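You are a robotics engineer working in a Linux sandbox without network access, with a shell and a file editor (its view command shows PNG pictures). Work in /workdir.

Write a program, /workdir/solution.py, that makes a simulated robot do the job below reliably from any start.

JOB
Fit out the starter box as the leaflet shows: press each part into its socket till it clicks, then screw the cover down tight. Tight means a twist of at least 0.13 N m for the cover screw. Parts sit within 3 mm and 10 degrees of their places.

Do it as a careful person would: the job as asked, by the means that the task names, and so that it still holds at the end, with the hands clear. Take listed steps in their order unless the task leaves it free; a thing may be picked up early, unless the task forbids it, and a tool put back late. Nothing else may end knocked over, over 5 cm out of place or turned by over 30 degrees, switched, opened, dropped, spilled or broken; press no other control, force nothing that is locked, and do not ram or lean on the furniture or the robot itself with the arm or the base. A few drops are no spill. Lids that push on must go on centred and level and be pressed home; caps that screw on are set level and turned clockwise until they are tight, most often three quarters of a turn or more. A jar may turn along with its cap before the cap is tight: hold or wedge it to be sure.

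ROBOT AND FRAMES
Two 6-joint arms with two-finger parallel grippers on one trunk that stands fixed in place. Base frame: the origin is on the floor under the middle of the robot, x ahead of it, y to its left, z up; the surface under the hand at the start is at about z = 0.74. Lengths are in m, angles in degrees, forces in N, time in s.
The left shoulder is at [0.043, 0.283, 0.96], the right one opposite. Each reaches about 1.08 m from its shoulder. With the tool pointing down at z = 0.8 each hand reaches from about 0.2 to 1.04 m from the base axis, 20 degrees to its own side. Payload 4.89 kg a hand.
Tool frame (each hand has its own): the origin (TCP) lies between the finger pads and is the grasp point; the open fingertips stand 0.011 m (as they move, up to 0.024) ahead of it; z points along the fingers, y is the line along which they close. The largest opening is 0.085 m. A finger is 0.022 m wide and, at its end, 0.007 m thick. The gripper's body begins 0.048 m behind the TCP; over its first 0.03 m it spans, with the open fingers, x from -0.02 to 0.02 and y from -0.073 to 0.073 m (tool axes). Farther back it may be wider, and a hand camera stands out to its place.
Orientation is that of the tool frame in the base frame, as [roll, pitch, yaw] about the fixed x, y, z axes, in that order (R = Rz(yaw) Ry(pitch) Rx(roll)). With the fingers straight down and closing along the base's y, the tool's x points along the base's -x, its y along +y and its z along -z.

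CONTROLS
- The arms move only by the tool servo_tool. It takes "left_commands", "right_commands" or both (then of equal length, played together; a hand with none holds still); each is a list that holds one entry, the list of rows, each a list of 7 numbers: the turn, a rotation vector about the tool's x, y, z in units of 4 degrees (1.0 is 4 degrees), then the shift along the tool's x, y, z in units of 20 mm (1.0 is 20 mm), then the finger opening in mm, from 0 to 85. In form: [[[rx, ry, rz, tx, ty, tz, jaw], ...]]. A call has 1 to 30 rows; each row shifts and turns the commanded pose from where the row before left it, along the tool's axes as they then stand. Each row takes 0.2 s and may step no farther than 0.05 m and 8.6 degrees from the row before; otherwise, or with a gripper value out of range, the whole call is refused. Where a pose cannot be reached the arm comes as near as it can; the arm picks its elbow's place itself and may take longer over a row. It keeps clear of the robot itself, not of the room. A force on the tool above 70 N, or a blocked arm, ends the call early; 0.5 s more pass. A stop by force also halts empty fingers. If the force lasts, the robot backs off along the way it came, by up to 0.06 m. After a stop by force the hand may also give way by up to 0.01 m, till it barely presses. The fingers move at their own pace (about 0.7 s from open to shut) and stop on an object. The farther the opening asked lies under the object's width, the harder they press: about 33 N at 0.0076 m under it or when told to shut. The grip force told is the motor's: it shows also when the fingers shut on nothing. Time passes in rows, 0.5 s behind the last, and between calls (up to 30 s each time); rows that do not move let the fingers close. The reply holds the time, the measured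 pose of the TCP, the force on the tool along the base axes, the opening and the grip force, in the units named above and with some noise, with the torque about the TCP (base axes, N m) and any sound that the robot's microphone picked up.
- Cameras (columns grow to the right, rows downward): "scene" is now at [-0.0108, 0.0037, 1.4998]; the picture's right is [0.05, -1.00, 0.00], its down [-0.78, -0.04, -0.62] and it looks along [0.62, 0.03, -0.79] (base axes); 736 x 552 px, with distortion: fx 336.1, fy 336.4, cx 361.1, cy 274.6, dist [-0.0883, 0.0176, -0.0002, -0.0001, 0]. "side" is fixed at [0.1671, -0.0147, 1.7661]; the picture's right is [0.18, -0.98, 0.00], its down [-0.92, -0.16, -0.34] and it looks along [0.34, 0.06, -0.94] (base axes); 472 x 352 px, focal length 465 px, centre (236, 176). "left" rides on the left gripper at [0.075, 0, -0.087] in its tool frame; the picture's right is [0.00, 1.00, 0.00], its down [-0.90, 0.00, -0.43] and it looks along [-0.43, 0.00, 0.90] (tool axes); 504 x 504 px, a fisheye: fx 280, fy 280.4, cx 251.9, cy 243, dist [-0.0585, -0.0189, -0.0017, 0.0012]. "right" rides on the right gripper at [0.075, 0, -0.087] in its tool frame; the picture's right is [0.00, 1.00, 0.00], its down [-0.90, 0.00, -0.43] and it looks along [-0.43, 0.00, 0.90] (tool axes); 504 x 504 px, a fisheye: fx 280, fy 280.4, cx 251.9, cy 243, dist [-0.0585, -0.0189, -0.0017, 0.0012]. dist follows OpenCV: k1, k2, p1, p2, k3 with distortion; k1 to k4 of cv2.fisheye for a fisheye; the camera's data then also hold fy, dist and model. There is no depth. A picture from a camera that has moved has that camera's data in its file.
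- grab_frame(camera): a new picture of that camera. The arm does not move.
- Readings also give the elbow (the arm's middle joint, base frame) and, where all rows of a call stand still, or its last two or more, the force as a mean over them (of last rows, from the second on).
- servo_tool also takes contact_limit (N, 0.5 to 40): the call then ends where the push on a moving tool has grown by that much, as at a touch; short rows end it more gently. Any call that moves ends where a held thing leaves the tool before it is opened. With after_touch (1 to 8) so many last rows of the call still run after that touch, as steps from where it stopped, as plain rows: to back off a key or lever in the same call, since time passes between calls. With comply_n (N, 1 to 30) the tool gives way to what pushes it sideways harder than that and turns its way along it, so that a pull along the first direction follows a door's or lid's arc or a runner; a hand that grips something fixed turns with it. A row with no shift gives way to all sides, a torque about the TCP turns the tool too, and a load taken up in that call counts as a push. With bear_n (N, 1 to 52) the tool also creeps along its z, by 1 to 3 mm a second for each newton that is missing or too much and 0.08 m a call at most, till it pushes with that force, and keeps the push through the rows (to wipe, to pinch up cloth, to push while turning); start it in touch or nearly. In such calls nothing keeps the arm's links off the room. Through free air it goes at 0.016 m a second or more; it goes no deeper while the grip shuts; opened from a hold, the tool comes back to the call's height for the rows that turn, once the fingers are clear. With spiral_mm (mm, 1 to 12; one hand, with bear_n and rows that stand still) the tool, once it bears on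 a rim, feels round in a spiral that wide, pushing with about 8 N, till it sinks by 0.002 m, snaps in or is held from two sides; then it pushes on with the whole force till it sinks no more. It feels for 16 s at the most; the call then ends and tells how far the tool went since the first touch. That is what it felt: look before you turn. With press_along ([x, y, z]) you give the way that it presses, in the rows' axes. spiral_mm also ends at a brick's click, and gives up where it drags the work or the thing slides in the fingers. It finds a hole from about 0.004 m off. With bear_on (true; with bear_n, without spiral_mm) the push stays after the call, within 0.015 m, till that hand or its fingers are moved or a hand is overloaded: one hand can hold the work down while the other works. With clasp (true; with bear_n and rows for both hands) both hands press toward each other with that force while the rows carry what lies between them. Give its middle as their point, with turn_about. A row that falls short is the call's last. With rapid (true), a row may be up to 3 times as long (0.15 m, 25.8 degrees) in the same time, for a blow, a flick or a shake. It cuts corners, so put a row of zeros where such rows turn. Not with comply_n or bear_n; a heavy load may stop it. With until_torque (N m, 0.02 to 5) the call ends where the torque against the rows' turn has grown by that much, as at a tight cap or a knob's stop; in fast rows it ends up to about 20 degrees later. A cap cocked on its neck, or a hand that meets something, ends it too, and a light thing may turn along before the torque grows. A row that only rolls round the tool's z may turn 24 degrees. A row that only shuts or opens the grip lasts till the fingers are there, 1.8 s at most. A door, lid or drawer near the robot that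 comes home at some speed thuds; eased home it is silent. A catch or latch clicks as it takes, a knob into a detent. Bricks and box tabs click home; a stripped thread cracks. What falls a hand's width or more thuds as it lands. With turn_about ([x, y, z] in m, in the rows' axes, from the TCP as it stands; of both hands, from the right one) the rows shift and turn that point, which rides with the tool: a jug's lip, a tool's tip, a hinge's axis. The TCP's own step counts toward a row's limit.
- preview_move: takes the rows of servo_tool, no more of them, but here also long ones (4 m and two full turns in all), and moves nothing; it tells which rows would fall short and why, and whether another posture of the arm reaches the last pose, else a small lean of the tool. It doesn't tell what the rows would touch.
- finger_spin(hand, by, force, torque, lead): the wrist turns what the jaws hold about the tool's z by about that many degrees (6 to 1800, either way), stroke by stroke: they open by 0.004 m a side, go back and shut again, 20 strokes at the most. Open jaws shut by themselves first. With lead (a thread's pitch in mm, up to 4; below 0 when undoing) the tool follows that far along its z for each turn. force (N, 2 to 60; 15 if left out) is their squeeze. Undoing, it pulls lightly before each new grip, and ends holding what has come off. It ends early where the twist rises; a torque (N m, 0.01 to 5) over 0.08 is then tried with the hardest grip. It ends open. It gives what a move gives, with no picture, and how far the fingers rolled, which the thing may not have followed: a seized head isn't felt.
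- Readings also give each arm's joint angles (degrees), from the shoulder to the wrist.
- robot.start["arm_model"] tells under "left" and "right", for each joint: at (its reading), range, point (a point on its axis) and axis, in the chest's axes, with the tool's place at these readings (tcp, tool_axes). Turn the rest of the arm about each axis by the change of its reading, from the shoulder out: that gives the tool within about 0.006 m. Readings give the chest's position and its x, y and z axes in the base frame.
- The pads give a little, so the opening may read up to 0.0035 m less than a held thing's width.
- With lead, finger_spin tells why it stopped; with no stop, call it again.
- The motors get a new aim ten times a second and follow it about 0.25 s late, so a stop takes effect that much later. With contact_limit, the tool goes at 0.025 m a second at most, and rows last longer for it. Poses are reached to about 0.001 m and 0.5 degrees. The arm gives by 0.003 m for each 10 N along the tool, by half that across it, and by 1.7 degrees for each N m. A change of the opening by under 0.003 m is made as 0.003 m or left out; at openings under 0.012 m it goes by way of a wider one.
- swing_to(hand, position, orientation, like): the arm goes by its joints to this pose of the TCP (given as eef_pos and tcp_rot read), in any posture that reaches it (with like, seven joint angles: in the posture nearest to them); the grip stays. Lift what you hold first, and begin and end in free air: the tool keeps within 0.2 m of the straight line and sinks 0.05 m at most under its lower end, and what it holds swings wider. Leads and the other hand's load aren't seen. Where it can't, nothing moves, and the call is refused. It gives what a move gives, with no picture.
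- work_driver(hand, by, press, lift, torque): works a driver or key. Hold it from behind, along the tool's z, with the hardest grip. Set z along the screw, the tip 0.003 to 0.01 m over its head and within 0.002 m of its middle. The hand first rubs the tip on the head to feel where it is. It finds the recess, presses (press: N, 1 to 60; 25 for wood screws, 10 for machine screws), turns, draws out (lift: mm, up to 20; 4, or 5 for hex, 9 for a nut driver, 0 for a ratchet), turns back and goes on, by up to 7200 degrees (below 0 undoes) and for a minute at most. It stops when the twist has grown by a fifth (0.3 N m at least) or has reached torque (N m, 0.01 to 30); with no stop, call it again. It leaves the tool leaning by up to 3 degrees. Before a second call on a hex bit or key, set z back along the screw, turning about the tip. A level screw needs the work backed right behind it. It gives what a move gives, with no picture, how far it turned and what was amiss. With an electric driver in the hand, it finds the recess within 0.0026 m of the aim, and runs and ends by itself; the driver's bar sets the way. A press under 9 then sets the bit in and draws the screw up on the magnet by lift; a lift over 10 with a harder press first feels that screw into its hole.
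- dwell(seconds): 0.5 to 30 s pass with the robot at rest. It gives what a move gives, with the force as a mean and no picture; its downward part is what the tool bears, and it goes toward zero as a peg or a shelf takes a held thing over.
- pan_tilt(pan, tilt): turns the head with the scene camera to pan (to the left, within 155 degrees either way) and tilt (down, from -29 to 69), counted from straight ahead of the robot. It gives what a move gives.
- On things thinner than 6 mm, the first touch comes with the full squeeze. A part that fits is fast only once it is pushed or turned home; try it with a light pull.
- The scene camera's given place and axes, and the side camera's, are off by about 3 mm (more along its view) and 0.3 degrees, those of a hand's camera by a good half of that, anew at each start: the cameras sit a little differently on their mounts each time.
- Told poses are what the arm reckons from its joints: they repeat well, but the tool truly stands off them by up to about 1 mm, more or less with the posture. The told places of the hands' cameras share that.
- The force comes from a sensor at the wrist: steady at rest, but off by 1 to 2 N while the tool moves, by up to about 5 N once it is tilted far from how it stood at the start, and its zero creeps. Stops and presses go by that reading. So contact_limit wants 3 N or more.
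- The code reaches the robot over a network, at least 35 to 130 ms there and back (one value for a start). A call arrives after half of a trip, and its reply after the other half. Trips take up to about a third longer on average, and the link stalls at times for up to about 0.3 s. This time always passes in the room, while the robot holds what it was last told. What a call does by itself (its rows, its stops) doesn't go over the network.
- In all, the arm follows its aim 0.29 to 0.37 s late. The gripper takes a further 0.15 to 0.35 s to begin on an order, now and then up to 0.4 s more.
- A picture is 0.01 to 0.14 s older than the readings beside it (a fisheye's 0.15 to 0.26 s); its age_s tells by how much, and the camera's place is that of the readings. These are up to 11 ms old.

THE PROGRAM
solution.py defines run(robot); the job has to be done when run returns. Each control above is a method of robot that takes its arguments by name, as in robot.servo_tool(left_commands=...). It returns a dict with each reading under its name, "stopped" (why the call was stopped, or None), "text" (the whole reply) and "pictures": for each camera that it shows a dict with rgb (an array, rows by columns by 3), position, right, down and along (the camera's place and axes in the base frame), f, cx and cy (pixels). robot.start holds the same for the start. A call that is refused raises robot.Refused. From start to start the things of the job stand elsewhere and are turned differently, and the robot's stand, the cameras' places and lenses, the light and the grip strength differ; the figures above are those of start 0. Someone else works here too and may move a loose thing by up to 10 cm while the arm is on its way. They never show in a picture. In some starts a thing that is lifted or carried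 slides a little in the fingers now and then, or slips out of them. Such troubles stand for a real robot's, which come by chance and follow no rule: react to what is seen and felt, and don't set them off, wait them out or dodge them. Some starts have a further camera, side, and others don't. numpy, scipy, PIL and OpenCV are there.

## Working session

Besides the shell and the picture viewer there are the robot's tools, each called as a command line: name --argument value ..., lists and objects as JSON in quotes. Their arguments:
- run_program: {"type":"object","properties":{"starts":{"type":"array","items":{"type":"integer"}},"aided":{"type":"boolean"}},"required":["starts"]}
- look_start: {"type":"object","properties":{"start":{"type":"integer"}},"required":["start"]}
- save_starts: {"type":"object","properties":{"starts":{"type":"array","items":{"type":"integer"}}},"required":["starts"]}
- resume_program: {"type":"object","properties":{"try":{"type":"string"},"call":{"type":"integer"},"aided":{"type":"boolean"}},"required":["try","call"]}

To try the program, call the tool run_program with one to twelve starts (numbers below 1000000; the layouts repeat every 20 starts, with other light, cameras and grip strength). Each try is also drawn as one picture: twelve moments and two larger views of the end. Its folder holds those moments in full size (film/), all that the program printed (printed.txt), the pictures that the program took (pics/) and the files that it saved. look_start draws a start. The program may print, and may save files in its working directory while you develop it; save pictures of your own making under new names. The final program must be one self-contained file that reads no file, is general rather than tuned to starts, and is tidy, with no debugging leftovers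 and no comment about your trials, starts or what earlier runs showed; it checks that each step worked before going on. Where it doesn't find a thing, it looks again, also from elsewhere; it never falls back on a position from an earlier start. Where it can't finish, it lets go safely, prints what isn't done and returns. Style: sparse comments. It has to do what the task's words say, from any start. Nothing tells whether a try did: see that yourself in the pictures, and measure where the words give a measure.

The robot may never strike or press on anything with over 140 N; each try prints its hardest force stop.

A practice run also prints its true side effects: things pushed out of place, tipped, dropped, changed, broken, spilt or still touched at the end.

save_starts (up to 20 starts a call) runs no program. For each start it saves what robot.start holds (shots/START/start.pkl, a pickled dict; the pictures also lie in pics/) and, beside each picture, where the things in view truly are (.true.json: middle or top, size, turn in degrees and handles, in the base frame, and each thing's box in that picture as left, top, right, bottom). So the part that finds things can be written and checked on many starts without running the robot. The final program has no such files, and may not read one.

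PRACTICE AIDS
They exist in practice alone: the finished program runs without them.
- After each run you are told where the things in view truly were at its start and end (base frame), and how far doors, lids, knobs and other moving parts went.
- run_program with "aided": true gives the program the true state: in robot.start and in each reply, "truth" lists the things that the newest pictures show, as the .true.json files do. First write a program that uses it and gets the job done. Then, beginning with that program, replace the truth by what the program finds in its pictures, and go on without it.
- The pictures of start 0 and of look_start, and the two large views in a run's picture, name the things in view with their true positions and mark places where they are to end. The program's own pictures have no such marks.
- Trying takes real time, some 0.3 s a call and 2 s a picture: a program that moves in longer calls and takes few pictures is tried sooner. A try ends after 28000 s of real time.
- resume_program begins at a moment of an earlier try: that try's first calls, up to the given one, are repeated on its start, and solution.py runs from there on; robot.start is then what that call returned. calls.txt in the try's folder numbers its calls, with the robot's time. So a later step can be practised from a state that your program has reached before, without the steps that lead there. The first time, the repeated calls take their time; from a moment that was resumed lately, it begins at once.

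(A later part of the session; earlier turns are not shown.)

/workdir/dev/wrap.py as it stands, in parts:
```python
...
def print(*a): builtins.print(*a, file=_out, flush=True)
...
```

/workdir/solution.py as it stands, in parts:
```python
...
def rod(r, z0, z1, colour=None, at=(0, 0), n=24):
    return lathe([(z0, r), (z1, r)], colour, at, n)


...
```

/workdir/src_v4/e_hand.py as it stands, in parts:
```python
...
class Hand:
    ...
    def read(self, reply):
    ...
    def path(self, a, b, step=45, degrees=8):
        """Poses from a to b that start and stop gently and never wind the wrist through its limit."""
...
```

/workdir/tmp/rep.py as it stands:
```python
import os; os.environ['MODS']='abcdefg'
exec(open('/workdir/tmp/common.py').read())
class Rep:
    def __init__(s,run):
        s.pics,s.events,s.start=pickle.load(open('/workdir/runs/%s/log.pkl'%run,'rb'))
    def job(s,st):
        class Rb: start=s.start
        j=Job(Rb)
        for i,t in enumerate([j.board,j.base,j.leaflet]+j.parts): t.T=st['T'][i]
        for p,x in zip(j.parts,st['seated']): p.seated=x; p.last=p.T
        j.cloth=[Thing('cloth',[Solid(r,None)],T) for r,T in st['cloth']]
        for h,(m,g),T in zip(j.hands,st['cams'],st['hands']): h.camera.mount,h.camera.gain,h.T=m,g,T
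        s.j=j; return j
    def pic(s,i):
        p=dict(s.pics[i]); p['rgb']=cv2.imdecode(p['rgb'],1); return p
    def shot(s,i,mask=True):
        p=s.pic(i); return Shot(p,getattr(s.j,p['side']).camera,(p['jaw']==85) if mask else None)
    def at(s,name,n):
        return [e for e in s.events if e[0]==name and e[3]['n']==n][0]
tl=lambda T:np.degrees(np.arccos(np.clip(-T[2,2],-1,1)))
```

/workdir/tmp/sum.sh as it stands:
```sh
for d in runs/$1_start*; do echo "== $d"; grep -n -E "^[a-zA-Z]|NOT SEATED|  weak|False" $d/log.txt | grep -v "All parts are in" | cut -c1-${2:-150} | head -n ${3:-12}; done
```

run_program --starts '[47,50,60,62,58]' --aided true

```text
start 47: the program ran to its end; ended at 2316 s after 803 calls; force stops 0; side effects: none; picture: runs/042_start47/film.png
truly, at the start (base frame, m): starter cover middle [0.57, 0.34, 0.798], turned 0.0 degrees; start capacitor middle [0.733, -0.166, 0.757], turned -23.0 degrees; air switch middle [0.667, 0.095, 0.771], turned -31.0 degrees; start relay middle [0.552, -0.11, 0.768], turned -103.0 degrees; surge module middle [0.65, 0.002, 0.766], turned 95.0 degrees; overload breaker middle [0.725, -0.022, 0.748], turned 164.0 degrees; red jumper middle [0.504, -0.122, 0.764], turned 12.0 degrees; yellow jumper middle [0.438, 0.068, 0.75], turned 163.0 degrees; green jumper middle [0.433, -0.274, 0.747], turned -132.0 degrees; cartridge fuse middle [0.57, -0.167, 0.768], turned 0.0 degrees; cartridge fuse middle [0.57, -0.221, 0.768], turned 0.0 degrees; cover screw middle [0.498, 0.242, 0.772], turned -90.0 degrees; cover screw middle [0.498, -0.06, 0.772], turned -90.0 degrees; starter box leaflet middle [0.835, 0.161, 0.873], turned -87.0 degrees; shop towel middle [0.646, -0.432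, 0.756], its own corners [[0.672, -0.454, 0.741], [0.706, -0.365, 0.772], [0.666, -0.325, 0.741], [0.547, -0.539, 0.741]], 27% lying open; starter base middle [0.545, 0.095, 0.793], turned -90.0 degrees
truly, at the end (base frame, m): starter cover middle [0.545, 0.095, 0.812], turned -90.0 degrees; start capacitor middle [0.575, 0.159, 0.795], turned -146.0 degrees; air switch middle [0.568, 0.105, 0.784], turned -89.0 degrees; start relay middle [0.573, 0.057, 0.787], turned -90.0 degrees; surge module middle [0.575, 0.021, 0.79], turned -90.0 degrees; overload breaker middle [0.512, 0.018, 0.788], turned -90.0 degrees; red jumper middle [0.511, 0.105, 0.781], turned 90.0 degrees; yellow jumper middle [0.511, 0.077, 0.781], turned -90.0 degrees; green jumper middle [0.511, 0.049, 0.781], turned -90.0 degrees; cartridge fuse middle [0.501, 0.153, 0.78], turned 90.0 degrees; cartridge fuse middle [0.53, 0.153, 0.78], turned 90.0 degrees; cover screw middle [0.545, 0.193, 0.834], turned -94.0 degrees; cover screw middle [0.545, -0.003, 0.834], turned -56.0 degrees; crumpled work shirt middle [0.628, 0.582, 0.786], its own corners (two of the hem, then the upper outer ends) [[0.586, 0.484, 0.742], [0.604, 0.515, 0.741], [0.668, 0.485, 0.771], [0.654, 0.486, 0.744]], the middle of its top edge [0.65, 0.64, 0.819], 13% lying open; shop towel middle [0.646, -0.432, 0.756], its own corners [[0.672, -0.454, 0.741], [0.706, -0.365, 0.772], [0.666, -0.325, 0.741], [0.547, -0.539, 0.741]], 27% lying open
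seated xxxxxxxxxxxxx

start 50: the program ran to its end; ended at 2152 s after 734 calls; force stops 0; side effects: none; picture: runs/042_start50/film.png
truly, at the start (base frame, m): starter cover middle [0.57, 0.29, 0.798], turned 0.0 degrees; start capacitor middle [0.713, -0.305, 0.757], turned 6.0 degrees; air switch middle [0.648, -0.113, 0.771], turned -45.0 degrees; start relay middle [0.627, -0.353, 0.756], turned -74.0 degrees; surge module middle [0.577, -0.337, 0.749], turned 73.0 degrees; overload breaker middle [0.72, -0.236, 0.748], turned -7.0 degrees; red jumper middle [0.479, -0.163, 0.764], turned 82.0 degrees; yellow jumper middle [0.46, -0.224, 0.764], turned 63.0 degrees; green jumper middle [0.425, -0.121, 0.747], turned 5.0 degrees; cartridge fuse middle [0.57, -0.217, 0.768], turned 0.0 degrees; cartridge fuse middle [0.57, -0.271, 0.768], turned 0.0 degrees; cover screw middle [0.498, 0.192, 0.772], turned -90.0 degrees; cover screw middle [0.498, -0.11, 0.772], turned -90.0 degrees; shop towel middle [0.646, -0.482, 0.756], its own corners [[0.672, -0.504, 0.741], [0.706, -0.415, 0.772], [0.666, -0.375, 0.741], [0.547, -0.589, 0.741]], 27% lying open; starter base middle [0.545, 0.045, 0.793], turned -90.0 degrees; starter kit board middle [0.57, 0.045, 0.755], turned -90.0 degrees
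truly, at the end (base frame, m): starter cover middle [0.545, 0.045, 0.812], turned 90.0 degrees; start capacitor middle [0.575, 0.11, 0.795], turned 117.0 degrees; air switch middle [0.57, 0.056, 0.785], turned -90.0 degrees; start relay middle [0.574, 0.008, 0.787], turned -90.0 degrees; surge module middle [0.575, -0.028, 0.79], turned -90.0 degrees; overload breaker middle [0.512, -0.031, 0.788], turned 90.0 degrees; red jumper middle [0.511, 0.056, 0.781], turned 90.0 degrees; yellow jumper middle [0.511, 0.028, 0.781], turned 90.0 degrees; green jumper middle [0.511, 0.0, 0.781], turned 90.0 degrees; cartridge fuse middle [0.501, 0.104, 0.78], turned 90.0 degrees; cartridge fuse middle [0.53, 0.104, 0.78], turned -90.0 degrees; cover screw middle [0.545, 0.144, 0.834], turned 146.0 degrees; cover screw middle [0.545, -0.052, 0.834], turned 127.0 degrees; crumpled work shirt middle [0.629, 0.532, 0.786], its own corners (two of the hem, then the upper outer ends) [[0.586, 0.434, 0.742], [0.604, 0.465, 0.741], [0.668, 0.435, 0.771], [0.654, 0.436, 0.744]], the middle of its top edge [0.65, 0.59, 0.819], 13% lying open; shop towel middle [0.646, -0.482, 0.756], its own corners [[0.672, -0.504, 0.741], [0.706, -0.415, 0.772], [0.666, -0.375, 0.741], [0.547, -0.589, 0.741]], 27% lying open
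seated xxxxxxxxxxxxx

start 60: the program ran to its end; ended at 2584 s after 873 calls; force stops 0; side effects: none; picture: runs/042_start60/film.png
truly, at the start (base frame, m): starter cover middle [0.575, 0.332, 0.798], turned 4.0 degrees; start capacitor middle [0.633, -0.34, 0.757], turned 133.0 degrees; air switch middle [0.734, -0.24, 0.758], turned 168.0 degrees; start relay middle [0.677, -0.069, 0.768], turned 10.0 degrees; surge module middle [0.678, 0.002, 0.766], turned -91.0 degrees; overload breaker middle [0.708, -0.314, 0.748], turned 43.0 degrees; red jumper middle [0.514, -0.236, 0.764], turned 153.0 degrees; yellow jumper middle [0.411, -0.202, 0.747], turned -102.0 degrees; green jumper middle [0.458, -0.206, 0.764], turned 127.0 degrees; cartridge fuse middle [0.57, -0.217, 0.768], turned 0.0 degrees; cartridge fuse middle [0.57, -0.271, 0.768], turned 0.0 degrees; cover screw middle [0.498, 0.192, 0.772], turned -90.0 degrees; cover screw middle [0.498, -0.11, 0.772], turned -90.0 degrees; starter base middle [0.545, 0.045, 0.793], turned -90.0 degrees; starter kit board middle [0.57, 0.045, 0.755], turned -90.0 degrees; shop towel middle [0.646, -0.483, 0.756], its own corners [[0.672, -0.504, 0.741], [0.706, -0.416, 0.772], [0.666, -0.375, 0.741], [0.547, -0.589, 0.741]], 27% lying open
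truly, at the end (base frame, m): starter cover middle [0.545, 0.045, 0.812], turned 90.0 degrees; start capacitor middle [0.575, 0.109, 0.795], turned -45.0 degrees; air switch middle [0.568, 0.055, 0.784], turned -90.0 degrees; start relay middle [0.573, 0.007, 0.787], turned -90.0 degrees; surge module middle [0.575, -0.029, 0.79], turned -90.0 degrees; overload breaker middle [0.512, -0.032, 0.788], turned -90.0 degrees; red jumper middle [0.511, 0.055, 0.781], turned 90.0 degrees; yellow jumper middle [0.511, 0.027, 0.781], turned 90.0 degrees; green jumper middle [0.511, -0.001, 0.781], turned 90.0 degrees; cartridge fuse middle [0.501, 0.103, 0.78], turned 90.0 degrees; cartridge fuse middle [0.53, 0.103, 0.78], turned -90.0 degrees; cover screw middle [0.545, 0.143, 0.834], turned -139.0 degrees; cover screw middle [0.545, -0.053, 0.834], turned 79.0 degrees; crumpled work shirt middle [0.629, 0.532, 0.786], its own corners (two of the hem, then the upper outer ends) [[0.586, 0.433, 0.742], [0.605, 0.465, 0.741], [0.669, 0.435, 0.771], [0.655, 0.436, 0.744]], the middle of its top edge [0.65, 0.59, 0.819], 13% lying open; shop towel middle [0.646, -0.483, 0.756], its own corners [[0.672, -0.504, 0.741], [0.706, -0.416, 0.772], [0.666, -0.375, 0.741], [0.547, -0.589, 0.741]], 27% lying open
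seated xxxxxxxxxxxxx

start 62: the program ran to its end; ended at 2227 s after 766 calls; force stops 0; side effects: none; picture: runs/042_start62/film.png
truly, at the start (base frame, m): starter cover middle [0.62, 0.24, 0.798], turned 0.0 degrees; start capacitor middle [0.606, -0.378, 0.757], turned 180.0 degrees; air switch middle [0.695, -0.211, 0.771], turned -127.0 degrees; start relay middle [0.727, -0.394, 0.751], turned 135.0 degrees; surge module middle [0.68, -0.309, 0.766], turned 121.0 degrees; overload breaker middle [0.778, -0.239, 0.748], turned 84.0 degrees; red jumper middle [0.455, -0.353, 0.747], turned 156.0 degrees; yellow jumper middle [0.543, -0.323, 0.764], turned -123.0 degrees; green jumper middle [0.587, -0.223, 0.764], turned -44.0 degrees; cartridge fuse middle [0.62, -0.267, 0.768], turned 0.0 degrees; cartridge fuse middle [0.62, -0.321, 0.768], turned 0.0 degrees; cover screw middle [0.548, 0.142, 0.772], turned -90.0 degrees; cover screw middle [0.548, -0.16, 0.772], turned -90.0 degrees; shop towel middle [0.696, -0.533, 0.756], its own corners [[0.722, -0.554, 0.741], [0.756, -0.466, 0.772], [0.716, -0.425, 0.741], [0.597, -0.639, 0.741]], 27% lying open; starter base middle [0.595, -0.005, 0.793], turned -90.0 degrees; starter kit board middle [0.62, -0.005, 0.755], turned -90.0 degrees
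truly, at the end (base frame, m): starter cover middle [0.594, -0.005, 0.812], turned -90.0 degrees; start capacitor middle [0.624, 0.059, 0.795], turned 61.0 degrees; air switch middle [0.618, 0.005, 0.783], turned -90.0 degrees; start relay middle [0.623, -0.043, 0.787], turned -90.0 degrees; surge module middle [0.624, -0.079, 0.79], turned 90.0 degrees; overload breaker middle [0.561, -0.082, 0.788], turned 89.0 degrees; red jumper middle [0.56, 0.005, 0.781], turned 90.0 degrees; yellow jumper middle [0.56, -0.023, 0.781], turned 90.0 degrees; green jumper middle [0.56, -0.051, 0.781], turned -90.0 degrees; cartridge fuse middle [0.55, 0.053, 0.78], turned 90.0 degrees; cartridge fuse middle [0.579, 0.053, 0.78], turned -90.0 degrees; cover screw middle [0.594, 0.093, 0.834], turned -80.0 degrees; cover screw middle [0.594, -0.103, 0.834], turned 100.0 degrees; crumpled work shirt middle [0.679, 0.482, 0.786], its own corners (two of the hem, then the upper outer ends) [[0.636, 0.383, 0.742], [0.655, 0.415, 0.741], [0.719, 0.385, 0.771], [0.705, 0.386, 0.744]], the middle of its top edge [0.7, 0.54, 0.819], 13% lying open
seated xxxxxxxxxxxxx

start 58: the program ran to its end; ended at 2669 s after 939 calls; force stops 0; side effects: none; picture: runs/042_start58/film.png
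truly, at the start (base frame, m): starter cover middle [0.561, 0.199, 0.798], turned 0.0 degrees; start capacitor middle [0.661, -0.154, 0.774], turned 138.0 degrees; air switch middle [0.667, -0.293, 0.771], turned 0.0 degrees; start relay middle [0.591, -0.45, 0.751], turned -74.0 degrees; surge module middle [0.734, -0.393, 0.749], turned -142.0 degrees; overload breaker middle [0.604, -0.215, 0.765], turned -178.0 degrees; red jumper middle [0.451, -0.267, 0.764], turned 171.0 degrees; yellow jumper middle [0.434, -0.116, 0.747], turned 107.0 degrees; green jumper middle [0.423, -0.199, 0.747], turned 7.0 degrees; cartridge fuse middle [0.57, -0.317, 0.768], turned 0.0 degrees; cartridge fuse middle [0.57, -0.371, 0.768], turned 0.0 degrees; cover screw middle [0.498, 0.092, 0.772], turned -90.0 degrees; cover screw middle [0.498, -0.21, 0.772], turned -90.0 degrees; starter base middle [0.545, -0.055, 0.793], turned -90.0 degrees; starter kit board middle [0.57, -0.055, 0.755], turned -90.0 degrees; shop towel middle [0.646, -0.582, 0.756], its own corners [[0.672, -0.604, 0.741], [0.706, -0.515, 0.772], [0.666, -0.475, 0.741], [0.548, -0.689, 0.741]], 27% lying open
truly, at the end (base frame, m): starter cover middle [0.544, -0.055, 0.812], turned -90.0 degrees; start capacitor middle [0.575, 0.009, 0.795], turned -53.0 degrees; air switch middle [0.569, -0.045, 0.784], turned -89.0 degrees; start relay middle [0.573, -0.093, 0.787], turned -90.0 degrees; surge module middle [0.575, -0.129, 0.79], turned -90.0 degrees; overload breaker middle [0.512, -0.132, 0.788], turned 90.0 degrees; red jumper middle [0.511, -0.045, 0.781], turned 90.0 degrees; yellow jumper middle [0.511, -0.073, 0.781], turned -90.0 degrees; green jumper middle [0.511, -0.101, 0.781],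 turned 90.0 degrees; cartridge fuse middle [0.501, 0.003, 0.78], turned 90.0 degrees; cartridge fuse middle [0.53, 0.003, 0.78], turned -90.0 degrees; cover screw middle [0.545, 0.043, 0.834], turned 117.0 degrees; cover screw middle [0.545, -0.153, 0.834], turned -141.0 degrees; crumpled work shirt middle [0.629, 0.432, 0.786], its own corners (two of the hem, then the upper outer ends) [[0.586, 0.334, 0.742], [0.605, 0.365, 0.741], [0.668, 0.335, 0.771], [0.654, 0.336, 0.744]], the middle of its top edge [0.65, 0.49, 0.819], 13% lying open; shop towel middle [0.646, -0.582, 0.756], its own corners [[0.672, -0.604, 0.741], [0.706, -0.515, 0.772], [0.666, -0.475, 0.741], [0.548, -0.689, 0.741]], 27% lying open
seated xxxxxxxxxxxxx
```

```bash
cd /workdir; bash tmp/sum.sh 042 140 12; grep -h survey runs/042*/log.txt | cut -c1-140; grep -h find_base runs/042*/log.txt | cut -c1-140
```

```text
== runs/042_start47
89:  t1090 #95 install NOT SEATED (16s)
== runs/042_start50
== runs/042_start58
88:  t1083 #93 install NOT SEATED (16s)
99:  t1242 #107 install NOT SEATED (17s)
114:capacitor: it slipped out of the fingers
== runs/042_start60
2:  t69 #8 identify cover n4 False q0.14 ev0.00 none (4s)
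102:capacitor: it slipped out of the fingers
== runs/042_start62
16:fuse: the grip missed
20:fuse: something is in the way of the fingers
82:air switch: it slipped out of the fingers
  t158 #20 survey lost [] cloth [array([  76.1, -510.6,  -17. ]), array([ 71.2, 439.9, -17. ])] (86s)
  t157 #20 survey lost [] cloth [array([  82.3, -518.4,  -17. ]), array([ 68. , 440.9, -17. ])] (101s)
  t156 #20 survey lost [] cloth [array([  76.8, -509.6,  -17. ]), array([ 78.7, 446. , -17. ])] (79s)
  t254 #28 survey lost [] cloth [array([  82.7, -518.9,  -17. ]), array([ 73.3, 438.2, -17. ])] (128s)
  t156 #20 survey lost [] cloth [array([  75.3, -506.6,  -17. ]), array([ 70.3, 442.5, -17. ])] (114s)
  t27 #4 find_base [544.8  94.8 757.2] mount [ 1.9  0.5 -3.9] [array([545.,  95., 793.])] (27s)
  t96 #12 find_base [544.7  94.7 757. ] mount [-2.2  0.7  0.3] [array([545.,  95., 793.])] (26s)
  t26 #4 find_base [544.6  45.4 756.7] mount [-0.5  0.9 -0.5] [array([545.,  45., 793.])] (27s)
  t95 #12 find_base [545.1  45.1 756.6] mount [-0.6  0.6  0.7] [array([545.,  45., 793.])] (26s)
  t26 #4 find_base [544.7 -54.  756. ] mount [ 1.4  1.  -1.1] [array([545., -55., 793.])] (26s)
  t96 #12 find_base [544.6 -54.1 757. ] mount [ 0.1 -1.2  1.5] [array([545., -55., 793.])] (25s)
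  t26 #4 find_base [545.2  44.6 756.7] mount [-2.8 -0.   0.4] [array([545.,  45., 793.])] (27s)
  t97 #12 find_base [545.5  45.2 757.8] mount [-1.2 -0.4 -5.9] [array([545.,  45., 793.])] (26s)
  t26 #4 find_base [595.7  -4.9 757.2] mount [-0.9  0.2 -2.2] [array([595.,  -5., 793.])] (27s)
  t96 #12 find_base [594.3  -5.2 756.5] mount [-0.2 -0.2  1.8] [array([595.,  -5., 793.])] (25s)
```

```bash
cd /workdir; sed -n 4,32p runs/042_start62/log.txt | cut -c1-175; echo; sed -n 80,110p runs/042_start58/log.txt | cut -c1-175
```

```text
  t156 #20 survey lost [] cloth [array([  75.3, -506.6,  -17. ]), array([ 70.3, 442.5, -17. ])] (114s)
  t220 #24 identify fuse n4 True q0.39 ev0.00 [  26.8 -261.6   10.8] up[-1. -0. -0.] err[-0.7 -0.  -0.7] tilt 90/0 (1s)
  t220 #24 choose w14 merit 7.3 tilt 0>2 up[-1.  0. -0.] hold[6.  0.2 0. ] room 1.1 1.2 (4s)
  t243 #25 grip right w13.6 (0s)
  t252 #26 follow_base [-0.4 -0.3  0. ] tilt 0.0 | ['[-45.7 102.3 115.8] up[-1.  0. -0.] err[-0.6 -0.6 -0.7] tilt 90/4'] (0s)
      t263 r [-43.6  57.8  40.3] F[ 0.4 -0.2  1.6] w13.6 | stopped in row 13 (right hand): TOUCH; the commanded pose no | 
  t263 #26 bring_in high -0.2 (1s)
      t276 r [-45.   57.5  54. ] F[-0.2  0.4  0.9] w0.0 | stopped in row 9 (right hand): TOUCH; the commanded pose now | 
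      t278 r [-43.7  57.7  53.1] F[-3.8 -5.5 30.4] w0.0 |  | snap
  t281 #26 install SEATED (1s)
  t300 #30 identify fuse n4 True q0.37 ev0.00 [  27.3 -315.6   10.8] up[-1.   0.1 -0. ] err[-0.7  0.  -0.6] tilt 90/0 (1s)
  t300 #30 choose w14 merit 7.4 tilt 0>10 up[-1.   0.3 -0. ] hold[ 6.  -0.5 -3. ] room 2.2 0.8 (1s)
fuse: the grip missed
  t346 #35 identify fuse n4 True q0.36 ev0.00 [  27.3 -315.5   10.9] up[-1.   0.1 -0. ] err[-0.7  0.1 -0.5] tilt 90/0 (1s)
  t346 #35 choose w14 merit 7.2 tilt 15>10 up[-0.9  0.5 -0. ] hold[ 4.2 -1.6 -3. ] room 2.3 1.0 (1s)
      t367 r [  24.  -310.    33.9] F[ 0.2 -0.5  0.6] w19.2 | stopped in row 14 (right hand): TOUCH; the commanded pose no | 
fuse: something is in the way of the fingers
  t391 #40 identify fuse n4 True q0.38 ev0.00 [  27.4 -315.6   10.8] up[-1.   0.1 -0. ] err[-0.5 -0.1 -0.7] tilt 90/0 (1s)
  t391 #40 choose w14 merit 8.4 tilt 0>4 up[-1. -0.  0.] hold[ 3.  -0.2 -3. ] room 2.4 1.0 (1s)
  t410 #41 grip right w13.6 (0s)
  t419 #42 follow_base [-0.2 -0.1  0. ] tilt 0.0 | ['[-16.8  12.1 116.9] up[-1.  0. -0.] err[-0.4  0.  -0.6] tilt 90/6'] (0s)
      t431 r [-13.6  61.5  43.8] F[0.8 0.  0.8] w13.6 | stopped in row 13 (right hand): TOUCH; the commanded pose no | 
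  t431 #42 bring_in high -0.4 (1s)
      t452 r [-14.9  58.3  54.2] F[0.6 0.4 0.7] w0.0 | stopped in row 9 (right hand): TOUCH; the commanded pose now | 
      t454 r [-14.   58.3  53.3] F[-4.6 -6.5 32.1] w0.0 |  | snap
  t457 #42 install SEATED (1s)
  t476 #46 identify green jumper n4 True q0.57 ev1.83 [  -5.9 -218.2    7.3] up[ 0. -1. -0.] err[-0.1 -0.3 -0.2] tilt 90/90 (1s)
  t476 #46 choose w20 merit 21.2 tilt 30>60 up[0. 0. 1.] hold[ 0.  -2.6  1.5] room 4.4 4.0 (1s)
  t495 #47 grip right w20.3 (0s)

  t1006 #87 identify air switch n4 True q0.57 ev7.51 [ 122.1 -232.1   13.9] up[0. 0. 1.] err[ 0.1  0.8 -0.1] tilt 0/0 (3s)
  t1006 #87 choose w40 merit 6.7 tilt 0>0 up[0. 0. 1.] hold[ 0.  0. -3.] room 6.0 1.0 (0s)
  t1024 #88 grip right w39.6 (0s)
  t1031 #89 follow_base [ 0.3 -0.2  0. ] tilt 0.0 | ['[ 73.3  21.9 118.9] up[-0. -0.  1.] err[ 0.8 -0.2 -1. ] tilt 0/1'] (0s)
      t1038 r [31.8  9.8 54.1] F[ 0.4 -0.9  1.1] w39.6 | stopped in row 10 (right hand): TOUCH; the commanded pose no | 
  t1038 #89 bring_in high 8.7 (1s)
      t1042 r [32.6  9.7 46.6] F[ 0.5 -0.8  2.5] w39.6 | stopped in row 6 (right hand): it sank and bears again, or i | 
  t1083 #93 follow_base [0.4 0.2 0. ] tilt 0.2 | [] (4s)
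  t1083 #93 install NOT SEATED (16s)
  t1115 #97 identify air switch n4 True q0.43 ev7.92 [31.5  9.8 27.7] up[-0.1  0.   1. ] err[ 0.   0.9 -0.8] tilt 4/5 (4s)
      t1132 r [30.5 10.5 67. ] F[0.9 0.1 1.4] w0.0 | stopped in row 8 (right hand): TOUCH; the commanded pose now | 
  t1155 #101 identify air switch n4 True q0.44 ev6.21 [31.6  9.9 27.6] up[-0.1 -0.   1. ] err[ 0.2  0.6 -0.6] tilt 8/5 (4s)
  t1155 #101 choose w40 merit 6.4 tilt 8>0 up[-0.  0.  1.] hold[ 0.  0. -3.] room 1.0 1.0 (0s)
  t1179 #102 grip right w39.2 (0s)
  t1182 #103 follow_base [0.  0.3 0. ] tilt 0.2 | ['[ 74.4  -1.2 119.4] up[0. 0. 1.] err[-0.1 -0.2  0.4] tilt 0/2'] (0s)
      t1192 r [30.5 10.3 56.2] F[ 1.  -0.7  0.6] w39.2 | stopped in row 9 (right hand): TOUCH; the commanded pose now | 
  t1192 #103 bring_in high 10.2 (1s)
      t1201 r [31.5  9.3 47.2] F[ 0.1 -0.9  1.8] w39.2 | stopped in row 6 (right hand): it sank and bears again, or i | 
  t1242 #107 follow_base [0.5 0.4 0. ] tilt 0.2 | [] (4s)
  t1242 #107 install NOT SEATED (17s)
  t1276 #111 identify air switch n4 True q0.48 ev7.23 [31.3  9.7 27.8] up[-0.1  0.   1. ] err[-0.2  1.  -0.7] tilt 5/6 (4s)
      t1292 r [30.3 10.3 67.1] F[ 0.8 -0.4  0.9] w0.0 | stopped in row 8 (right hand): TOUCH; the commanded pose now | 
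  t1316 #115 identify air switch n4 True q0.42 ev7.61 [31.4  9.9 27.6] up[-0.1 -0.   1. ] err[-0.1  1.1 -0.9] tilt 5/5 (4s)
  t1316 #115 choose w40 merit 6.5 tilt 5>0 up[-0.  0.  1.] hold[ 0.  0. -3.] room 1.0 1.0 (0s)
  t1342 #116 grip right w40.0 (0s)
  t1346 #117 follow_base [-0.1  0.6  0. ] tilt 0.2 | ['[ 62.2  42.5 119.3] up[-0. -0.  1.] err[-0.4  0.5 -0.6] tilt 0/2'] (0s)
      t1356 r [31.6 10.5 56.5] F[ 0.8 -0.5  0.5] w40.0 | stopped in row 9 (right hand): TOUCH; the commanded pose now | 
  t1356 #117 bring_in high 9.4 (1s)
      t1359 r [31.5 10.7 47.5] F[-0.1  0.3  2.8] w40.0 | stopped in row 6 (right hand): it sank and bears again, or i | snap
  t1362 #117 install SEATED (1s)
  t1381 #121 identify capacitor n4 True q0.48 ev0.73 [115.6 -95.3  16.9] up[-1.   0.2  0. ] err[ 0.3  0.6 -0.1] tilt 90/90 (2s)
```

```bash
cd /workdir; cat > tmp/airyaw.py <<'E'
import glob
exec(open('/workdir/tmp/rep.py').read())
def tr(r,i,name): 
    return next((t for t in r.pics[i]['truth'] or [] if t['name']==name),None)
for d in sorted(glob.glob('/workdir/runs/03[345]_start*')+glob.glob('/workdir/runs/042_start*')):
    run=os.path.basename(d); r=Rep(run); out=run
    for k,e in enumerate(r.events):
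        if e[0]=='bring_in' and e[1]==[6]:
            n=e[3]['n']; t=tr(r,n-1,'air switch'); T=e[3]['T'][9]; B=e[3]['T'][1]
            ins=next((x for x in r.events[k:] if x[0]=='install'),None)
            if ins[1]!=[6]: continue
            ok=ins[3]['seated'][6]; dt=ins[3]['n']-n
            a=tr(r,min(n+3,len(r.pics)-1),'air switch')
            out+=' | %s held %s/%s (b %.1f) after %s/%s'%('ok ' if ok else 'NO ',t and t['yaw']+90,t and t['tilt'],np.degrees(np.arctan2(B[1,0],B[0,0])),a and a['yaw']+90,a and a['tilt'])
    print(out)
E
python tmp/airyaw.py; for x in 035 042; do grep -h "identify fuse" runs/${x}*/log.txt | grep -o "q0\.[0-9]*" | tr '\n' ' '; echo; done
```

```text
033_start29 | ok  held 1.0/0 (b 0.4) after 1.0/0
033_start30 | ok  held -3.0/2 (b 0.0) after 0.0/1
033_start31 | ok  held 0.0/3 (b 0.2) after 1.0/1
033_start32 | ok  held 0.0/1 (b -0.0) after 0.0/0
033_start35 | NO  held 8.0/0 (b 0.2) after 3.0/10 | NO  held 0.0/1 (b 0.1) after -2.0/12 | ok  held 1.0/4 (b 0.1) after 1.0/0
034_start36 | ok  held -1.0/0 (b -0.0) after -1.0/1
034_start37 | ok  held -2.0/0 (b 0.1) after 0.0/0
034_start38 | ok  held -1.0/0 (b -0.1) after 0.0/2
034_start39 | ok  held -1.0/0 (b 0.2) after -1.0/2
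034_start40 | ok  held -1.0/0 (b 0.0) after -1.0/0
035_start41 | ok  held -1.0/0 (b -0.0) after -1.0/0
035_start42 | ok  held 1.0/1 (b 0.4) after 1.0/0
035_start43 | NO  held -2.0/0 (b 0.2) after -2.0/5 | ok  held 0.0/1 (b 0.1) after 1.0/2
035_start44 | ok  held 1.0/0 (b 0.1) after 1.0/2
035_start45 | ok  held -1.0/0 (b 0.2) after -1.0/0
042_start47 | NO  held 4.0/0 (b -0.0) after -1.0/5 | ok  held 1.0/1 (b 0.1) after 1.0/0
042_start50 | ok  held -2.0/1 (b 0.1) after 0.0/3
042_start58 | NO  held -1.0/1 (b 0.1) after -2.0/5 | NO  held -4.0/2 (b 0.2) after -3.0/6 | ok  held 0.0/2 (b 0.1) after 1.0/1
042_start60 | ok  held -1.0/1 (b 0.3) after 0.0/1
042_start62 | NO  held -37.0/0 (b -0.4) after -17.0/0 | ok  held 0.0/0 (b -0.4) after 0.0/0
q0.40 q0.37 q0.40 q0.38 q0.40 q0.41 q0.43 q0.37 q0.43 q0.41 
q0.42 q0.35 q0.34 q0.35 q0.42 q0.39 q0.39 q0.42 q0.39 q0.37 q0.36 q0.38 
```

```bash
cd /workdir; diff -u0 -r src_v4 src | grep -v -E "^(---|\+\+\+|@@|diff)" | grep "^+" ; sed -n 98,111p src/b_model.py; python -m pyflakes --version 2>/dev/null
```

```text
+            free = np.all([s.gap(points + 0.03 * unit(normals)) > 0 for s in self.solids], 0)
+    return [slab([(-height / 2, sx - 1.6, sy - 1.6), (0.8 - height / 2, sx, sy), (height / 2, sx, sy)], colour)]
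+        self.propped = self.body.low[2] - self.low[2]
+        return Part(name, body, pose((x, y, FLOOR + body[0].high[2])), twins, trim, mark)
+    ends = rod(15, -26.05, 26.05, n=12)
+            part('air switch', [switch], 30, 10, keyed, [nipple],
+            part('capacitor', [can, ends], 30, 64, FULL_TURN, mark=badge(0, 16, 16, 26, [], 0.8)),
+    clearance = gap(others, place(T, part.body.shell())).min()
+    return np.exp(-max(0, clearance - part.propped - 2, -clearance - 2) / 8) * (1 if level else 0.9)
+    here, below = (gap(others, points[score > 0.05] - depth * Z, room + 1) for depth in (0, part.size + part.propped))
+    score[score > 0.05] *= (here > room) & (below < room)
+    def setting(self, part):
+        """The things a part is looked for among. One that is hard to find may be propped up on a cloth."""
+        return self.things(part, *self.cloth) if part.sweeps else self.things(part)
+
+        target, others = part.T[:3, 3], self.setting(part)
+        far_end = self.overview(self.left, *self.cover.stand[:2])
+        self.identify(self.cover, far_end)
+        self.cloth += heaps(far_end, self.things(), self.area(-100, 250, 370, 600, [TABLE + 8], 5), 90)
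+        others = self.setting(part)
+            part.sweeps, part.propped, part.decoys = part.sweeps + 1, part.propped + 20, []
+        """The best move. The fingers may brush a cloth if need be, but then stay high, so as not to pinch it."""
+        for depth in (-3, 1, 5, 30) if gap(self.cloth, part.T[None, :3, 3], 60) < 60 else ():
+            mat = Thing('mat', [box(120, 120, -depth - 20, -depth)], pose(part.T[:3, 3]))
+            move = move or plan(hand, part, [mat, *self.things(part, *self.cloth)], goals, demand)
+        body, others = part.body, self.setting(part)
+        for _ in range(30):
        return part(colour + ' jumper', plug(20, 14, 24, colour), -34, y, HALF_TURN,
                    mark=badge(0, 10, 1.5, 12, [(0, 4.3), (0, -4.3)], contrast))

    keyed = HALF_TURN[:1]
    switch = lathe([(-14, 19.2), (-13.2, 19.9), (2, 19.9), (10, 18.4), (14, 14.5)], 'white', n=48)
    nipple = rod(2.5, 20, 32, 'brass', n=8).at(pose((0, 0, -4), turn(-90 * Y)))
    can = lathe([(-26, 16.2), (-25.2, 17), (24.6, 17), (26, 15.6)], 'black', n=24)
    ends = rod(15, -26.05, 26.05, n=12)
    return [jumper('green', -46, 0.2), jumper('yellow', -18, 0.1), jumper('red', 10, 0.2),
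            part('breaker', plug(30, 16, 30, 'grey'), -33, -77, HALF_TURN, [rod(4, 17, 23, 'red', n=12)]),
            part('air switch', [switch], 30, 10, keyed, [nipple],
                 badge(0, 3, 3, 14, [(0, 9), (0, -9), (9, 0), (-9, 0)], 0.4)),
            part('capacitor', [can, ends], 30, 64, FULL_TURN, mark=badge(0, 16, 16, 26, [], 0.8)),
            part('relay', plug(28, 22, 36, 'orange'), 29.7, -38, keyed, [box(3.5, 4, -18, 18, 'orange', (-15.75, 0))],
```

```bash
cd /workdir && grep -n "ends" src/*.py | head -20 && cat build.sh
```

```text
src/b_model.py:70:    The body is what its pose is fitted by, the trim tells its ends and sides apart. seat is its place in the base's
src/b_model.py:105:    ends = rod(15, -26.05, 26.05, n=12)
src/b_model.py:110:            part('capacitor', [can, ends], 30, 64, FULL_TURN, mark=badge(0, 16, 16, 26, [], 0.8)),
src/d_find.py:157:        ends = spin(np.arange(0, 360, 90)[:, None] * Y) if part.half[0] == part.half[2] else FLIPS
src/d_find.py:158:        poses = (part.T @ ends[:, None] @ turns).reshape(-1, 4, 4)
src/g_job.py:93:        """Shots from four sides, two of them facing the ends of a part that lies."""
cd /workdir; cat src/*.py > solution.py; [ "$1" = final ] || cat dev/wrap.py $1 >> solution.py; python -c "import ast;ast.parse(open('solution.py').read())"; wc -l solution.py
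```

```bash
cd /workdir && sed -n 60,125p src/b_model.py
```

```text
HALF_TURN = spin([0 * Z, 180 * Z])
FULL_TURN = spin(np.arange(0, 360, 15)[:, None] * Z)
FLIPS = spin([0 * X, 180 * X])


class Part(Thing):
    """A loose thing, drawn upright about the middle of its first solid, by which it is gripped.

    The body is what its pose is fitted by, the trim tells its ends and sides apart. seat is its place in the base's
    frame, twins are the turns that leave it alike, lean is how far the tool may lean when putting it there, and
    stand is where the board keeps it, if it has a place of its own.
    """

    def __init__(self, name, body, seat, twins, trim=(), mark=None, lean=2, stand=None):
        super().__init__(name, [*body, *trim])
        self.body, self.trim = Thing(name, body), Thing(name, trim) if trim else None
        self.seat, self.twins, self.mark, self.lean, self.stand = seat, twins, mark, lean, stand
        self.grips = [*body, *(s for s in trim if s.colour == body[0].colour)]
        self.half, self.round = body[0].high, len(body[0].rings[0]) > 12
        self.propped = self.body.low[2] - self.low[2]
        self.seated = self.pressed = False
        self.gripped = self.mishaps = self.sweeps = 0
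        self.last, self.decoys = None, []


def fuses():
    body = [rod(7, -13, 13, 'cream'), rod(7, 13, 25.5, 'brass'), rod(7, -25.5, -13, 'brass')]
    twins = (FULL_TURN[:, None] @ FLIPS).reshape(-1, 4, 4)
    return [Part('fuse', body, pose((*at, 23), turn(90 * X)), twins, lean=17) for at in CLIPS]


def plugs():
    def part(name, body, x, y, twins, trim=(), mark=None):
        return Part(name, body, pose((x, y, FLOOR + body[0].high[2])), twins, trim, mark)

    def jumper(colour, y, contrast):
        return part(colour + ' jumper', plug(20, 14, 24, colour), -34, y, HALF_TURN,
                    mark=badge(0, 10, 1.5, 12, [(0, 4.3), (0, -4.3)], contrast))

    keyed = HALF_TURN[:1]
    switch = lathe([(-14, 19.2), (-13.2, 19.9), (2, 19.9), (10, 18.4), (14, 14.5)], 'white', n=48)
    nipple = rod(2.5, 20, 32, 'brass', n=8).at(pose((0, 0, -4), turn(-90 * Y)))
    can = lathe([(-26, 16.2), (-25.2, 17), (24.6, 17), (26, 15.6)], 'black', n=24)
    ends = rod(15, -26.05, 26.05, n=12)
    return [jumper('green', -46, 0.2), jumper('yellow', -18, 0.1), jumper('red', 10, 0.2),
            part('breaker', plug(30, 16, 30, 'grey'), -33, -77, HALF_TURN, [rod(4, 17, 23, 'red', n=12)]),
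            part('air switch', [switch], 30, 10, keyed, [nipple],
                 badge(0, 3, 3, 14, [(0, 9), (0, -9), (9, 0), (-9, 0)], 0.4)),
            part('capacitor', [can, ends], 30, 64, FULL_TURN, mark=badge(0, 16, 16, 26, [], 0.8)),
            part('relay', plug(28, 22, 36, 'orange'), 29.7, -38, keyed, [box(3.5, 4, -18, 18, 'orange', (-15.75, 0))],
                 badge(-8.5, 3, 8, 18, [(8.5, 0), (15, 0)], 0.3)),
            part('surge module', plug(36, 18, 42, 'blue'), 30, -74, HALF_TURN,
                 mark=badge(0, 6, 7, 21, [(12, 0), (-12, 0)], 0.3))]


def cover():
    handle = cushion(70, 18, 20, 2.5, 'zinc')
    hood = [box(220, 130, -62, -10, 'clear'), box(227, 137, -72, -62, 'clear')]
    return Part('cover', [handle], pose((0, 0, 86), turn(90 * Z)), HALF_TURN, hood, stand=(25, 245, 0))


def screws():
    knob, shaft = rod(10.7, -6, 6, 'black'), rod(2.3, -21, -6, 'white', n=8)
    return [Part('screw', [knob], pose((*hole, 90)), FULL_TURN, [shaft], stand=(*holder, 2))
```

```bash
cd /workdir && python - <<'E'
p='src/b_model.py'
s=open(p).read()
s=s.replace("    ends = rod(15, -26.05, 26.05, n=12)\n","    ends = rod(15, -26.05, 26.05, n=12)  # one end is pale, so neither is matched as black\n")
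open(p,'w').write(s)
E
bash build.sh final; grep -n -i "truth\|pickle\|DEV\b\|open(" solution.py; python -m pyflakes solution.py 2>/dev/null | head; cp solution.py tmp/final_v2.py; ps aux | grep python | head
```

```text
1620 solution.py
agent     9702  0.0  0.0   4320  2684 ?        S    15:48   0:00 grep python
```

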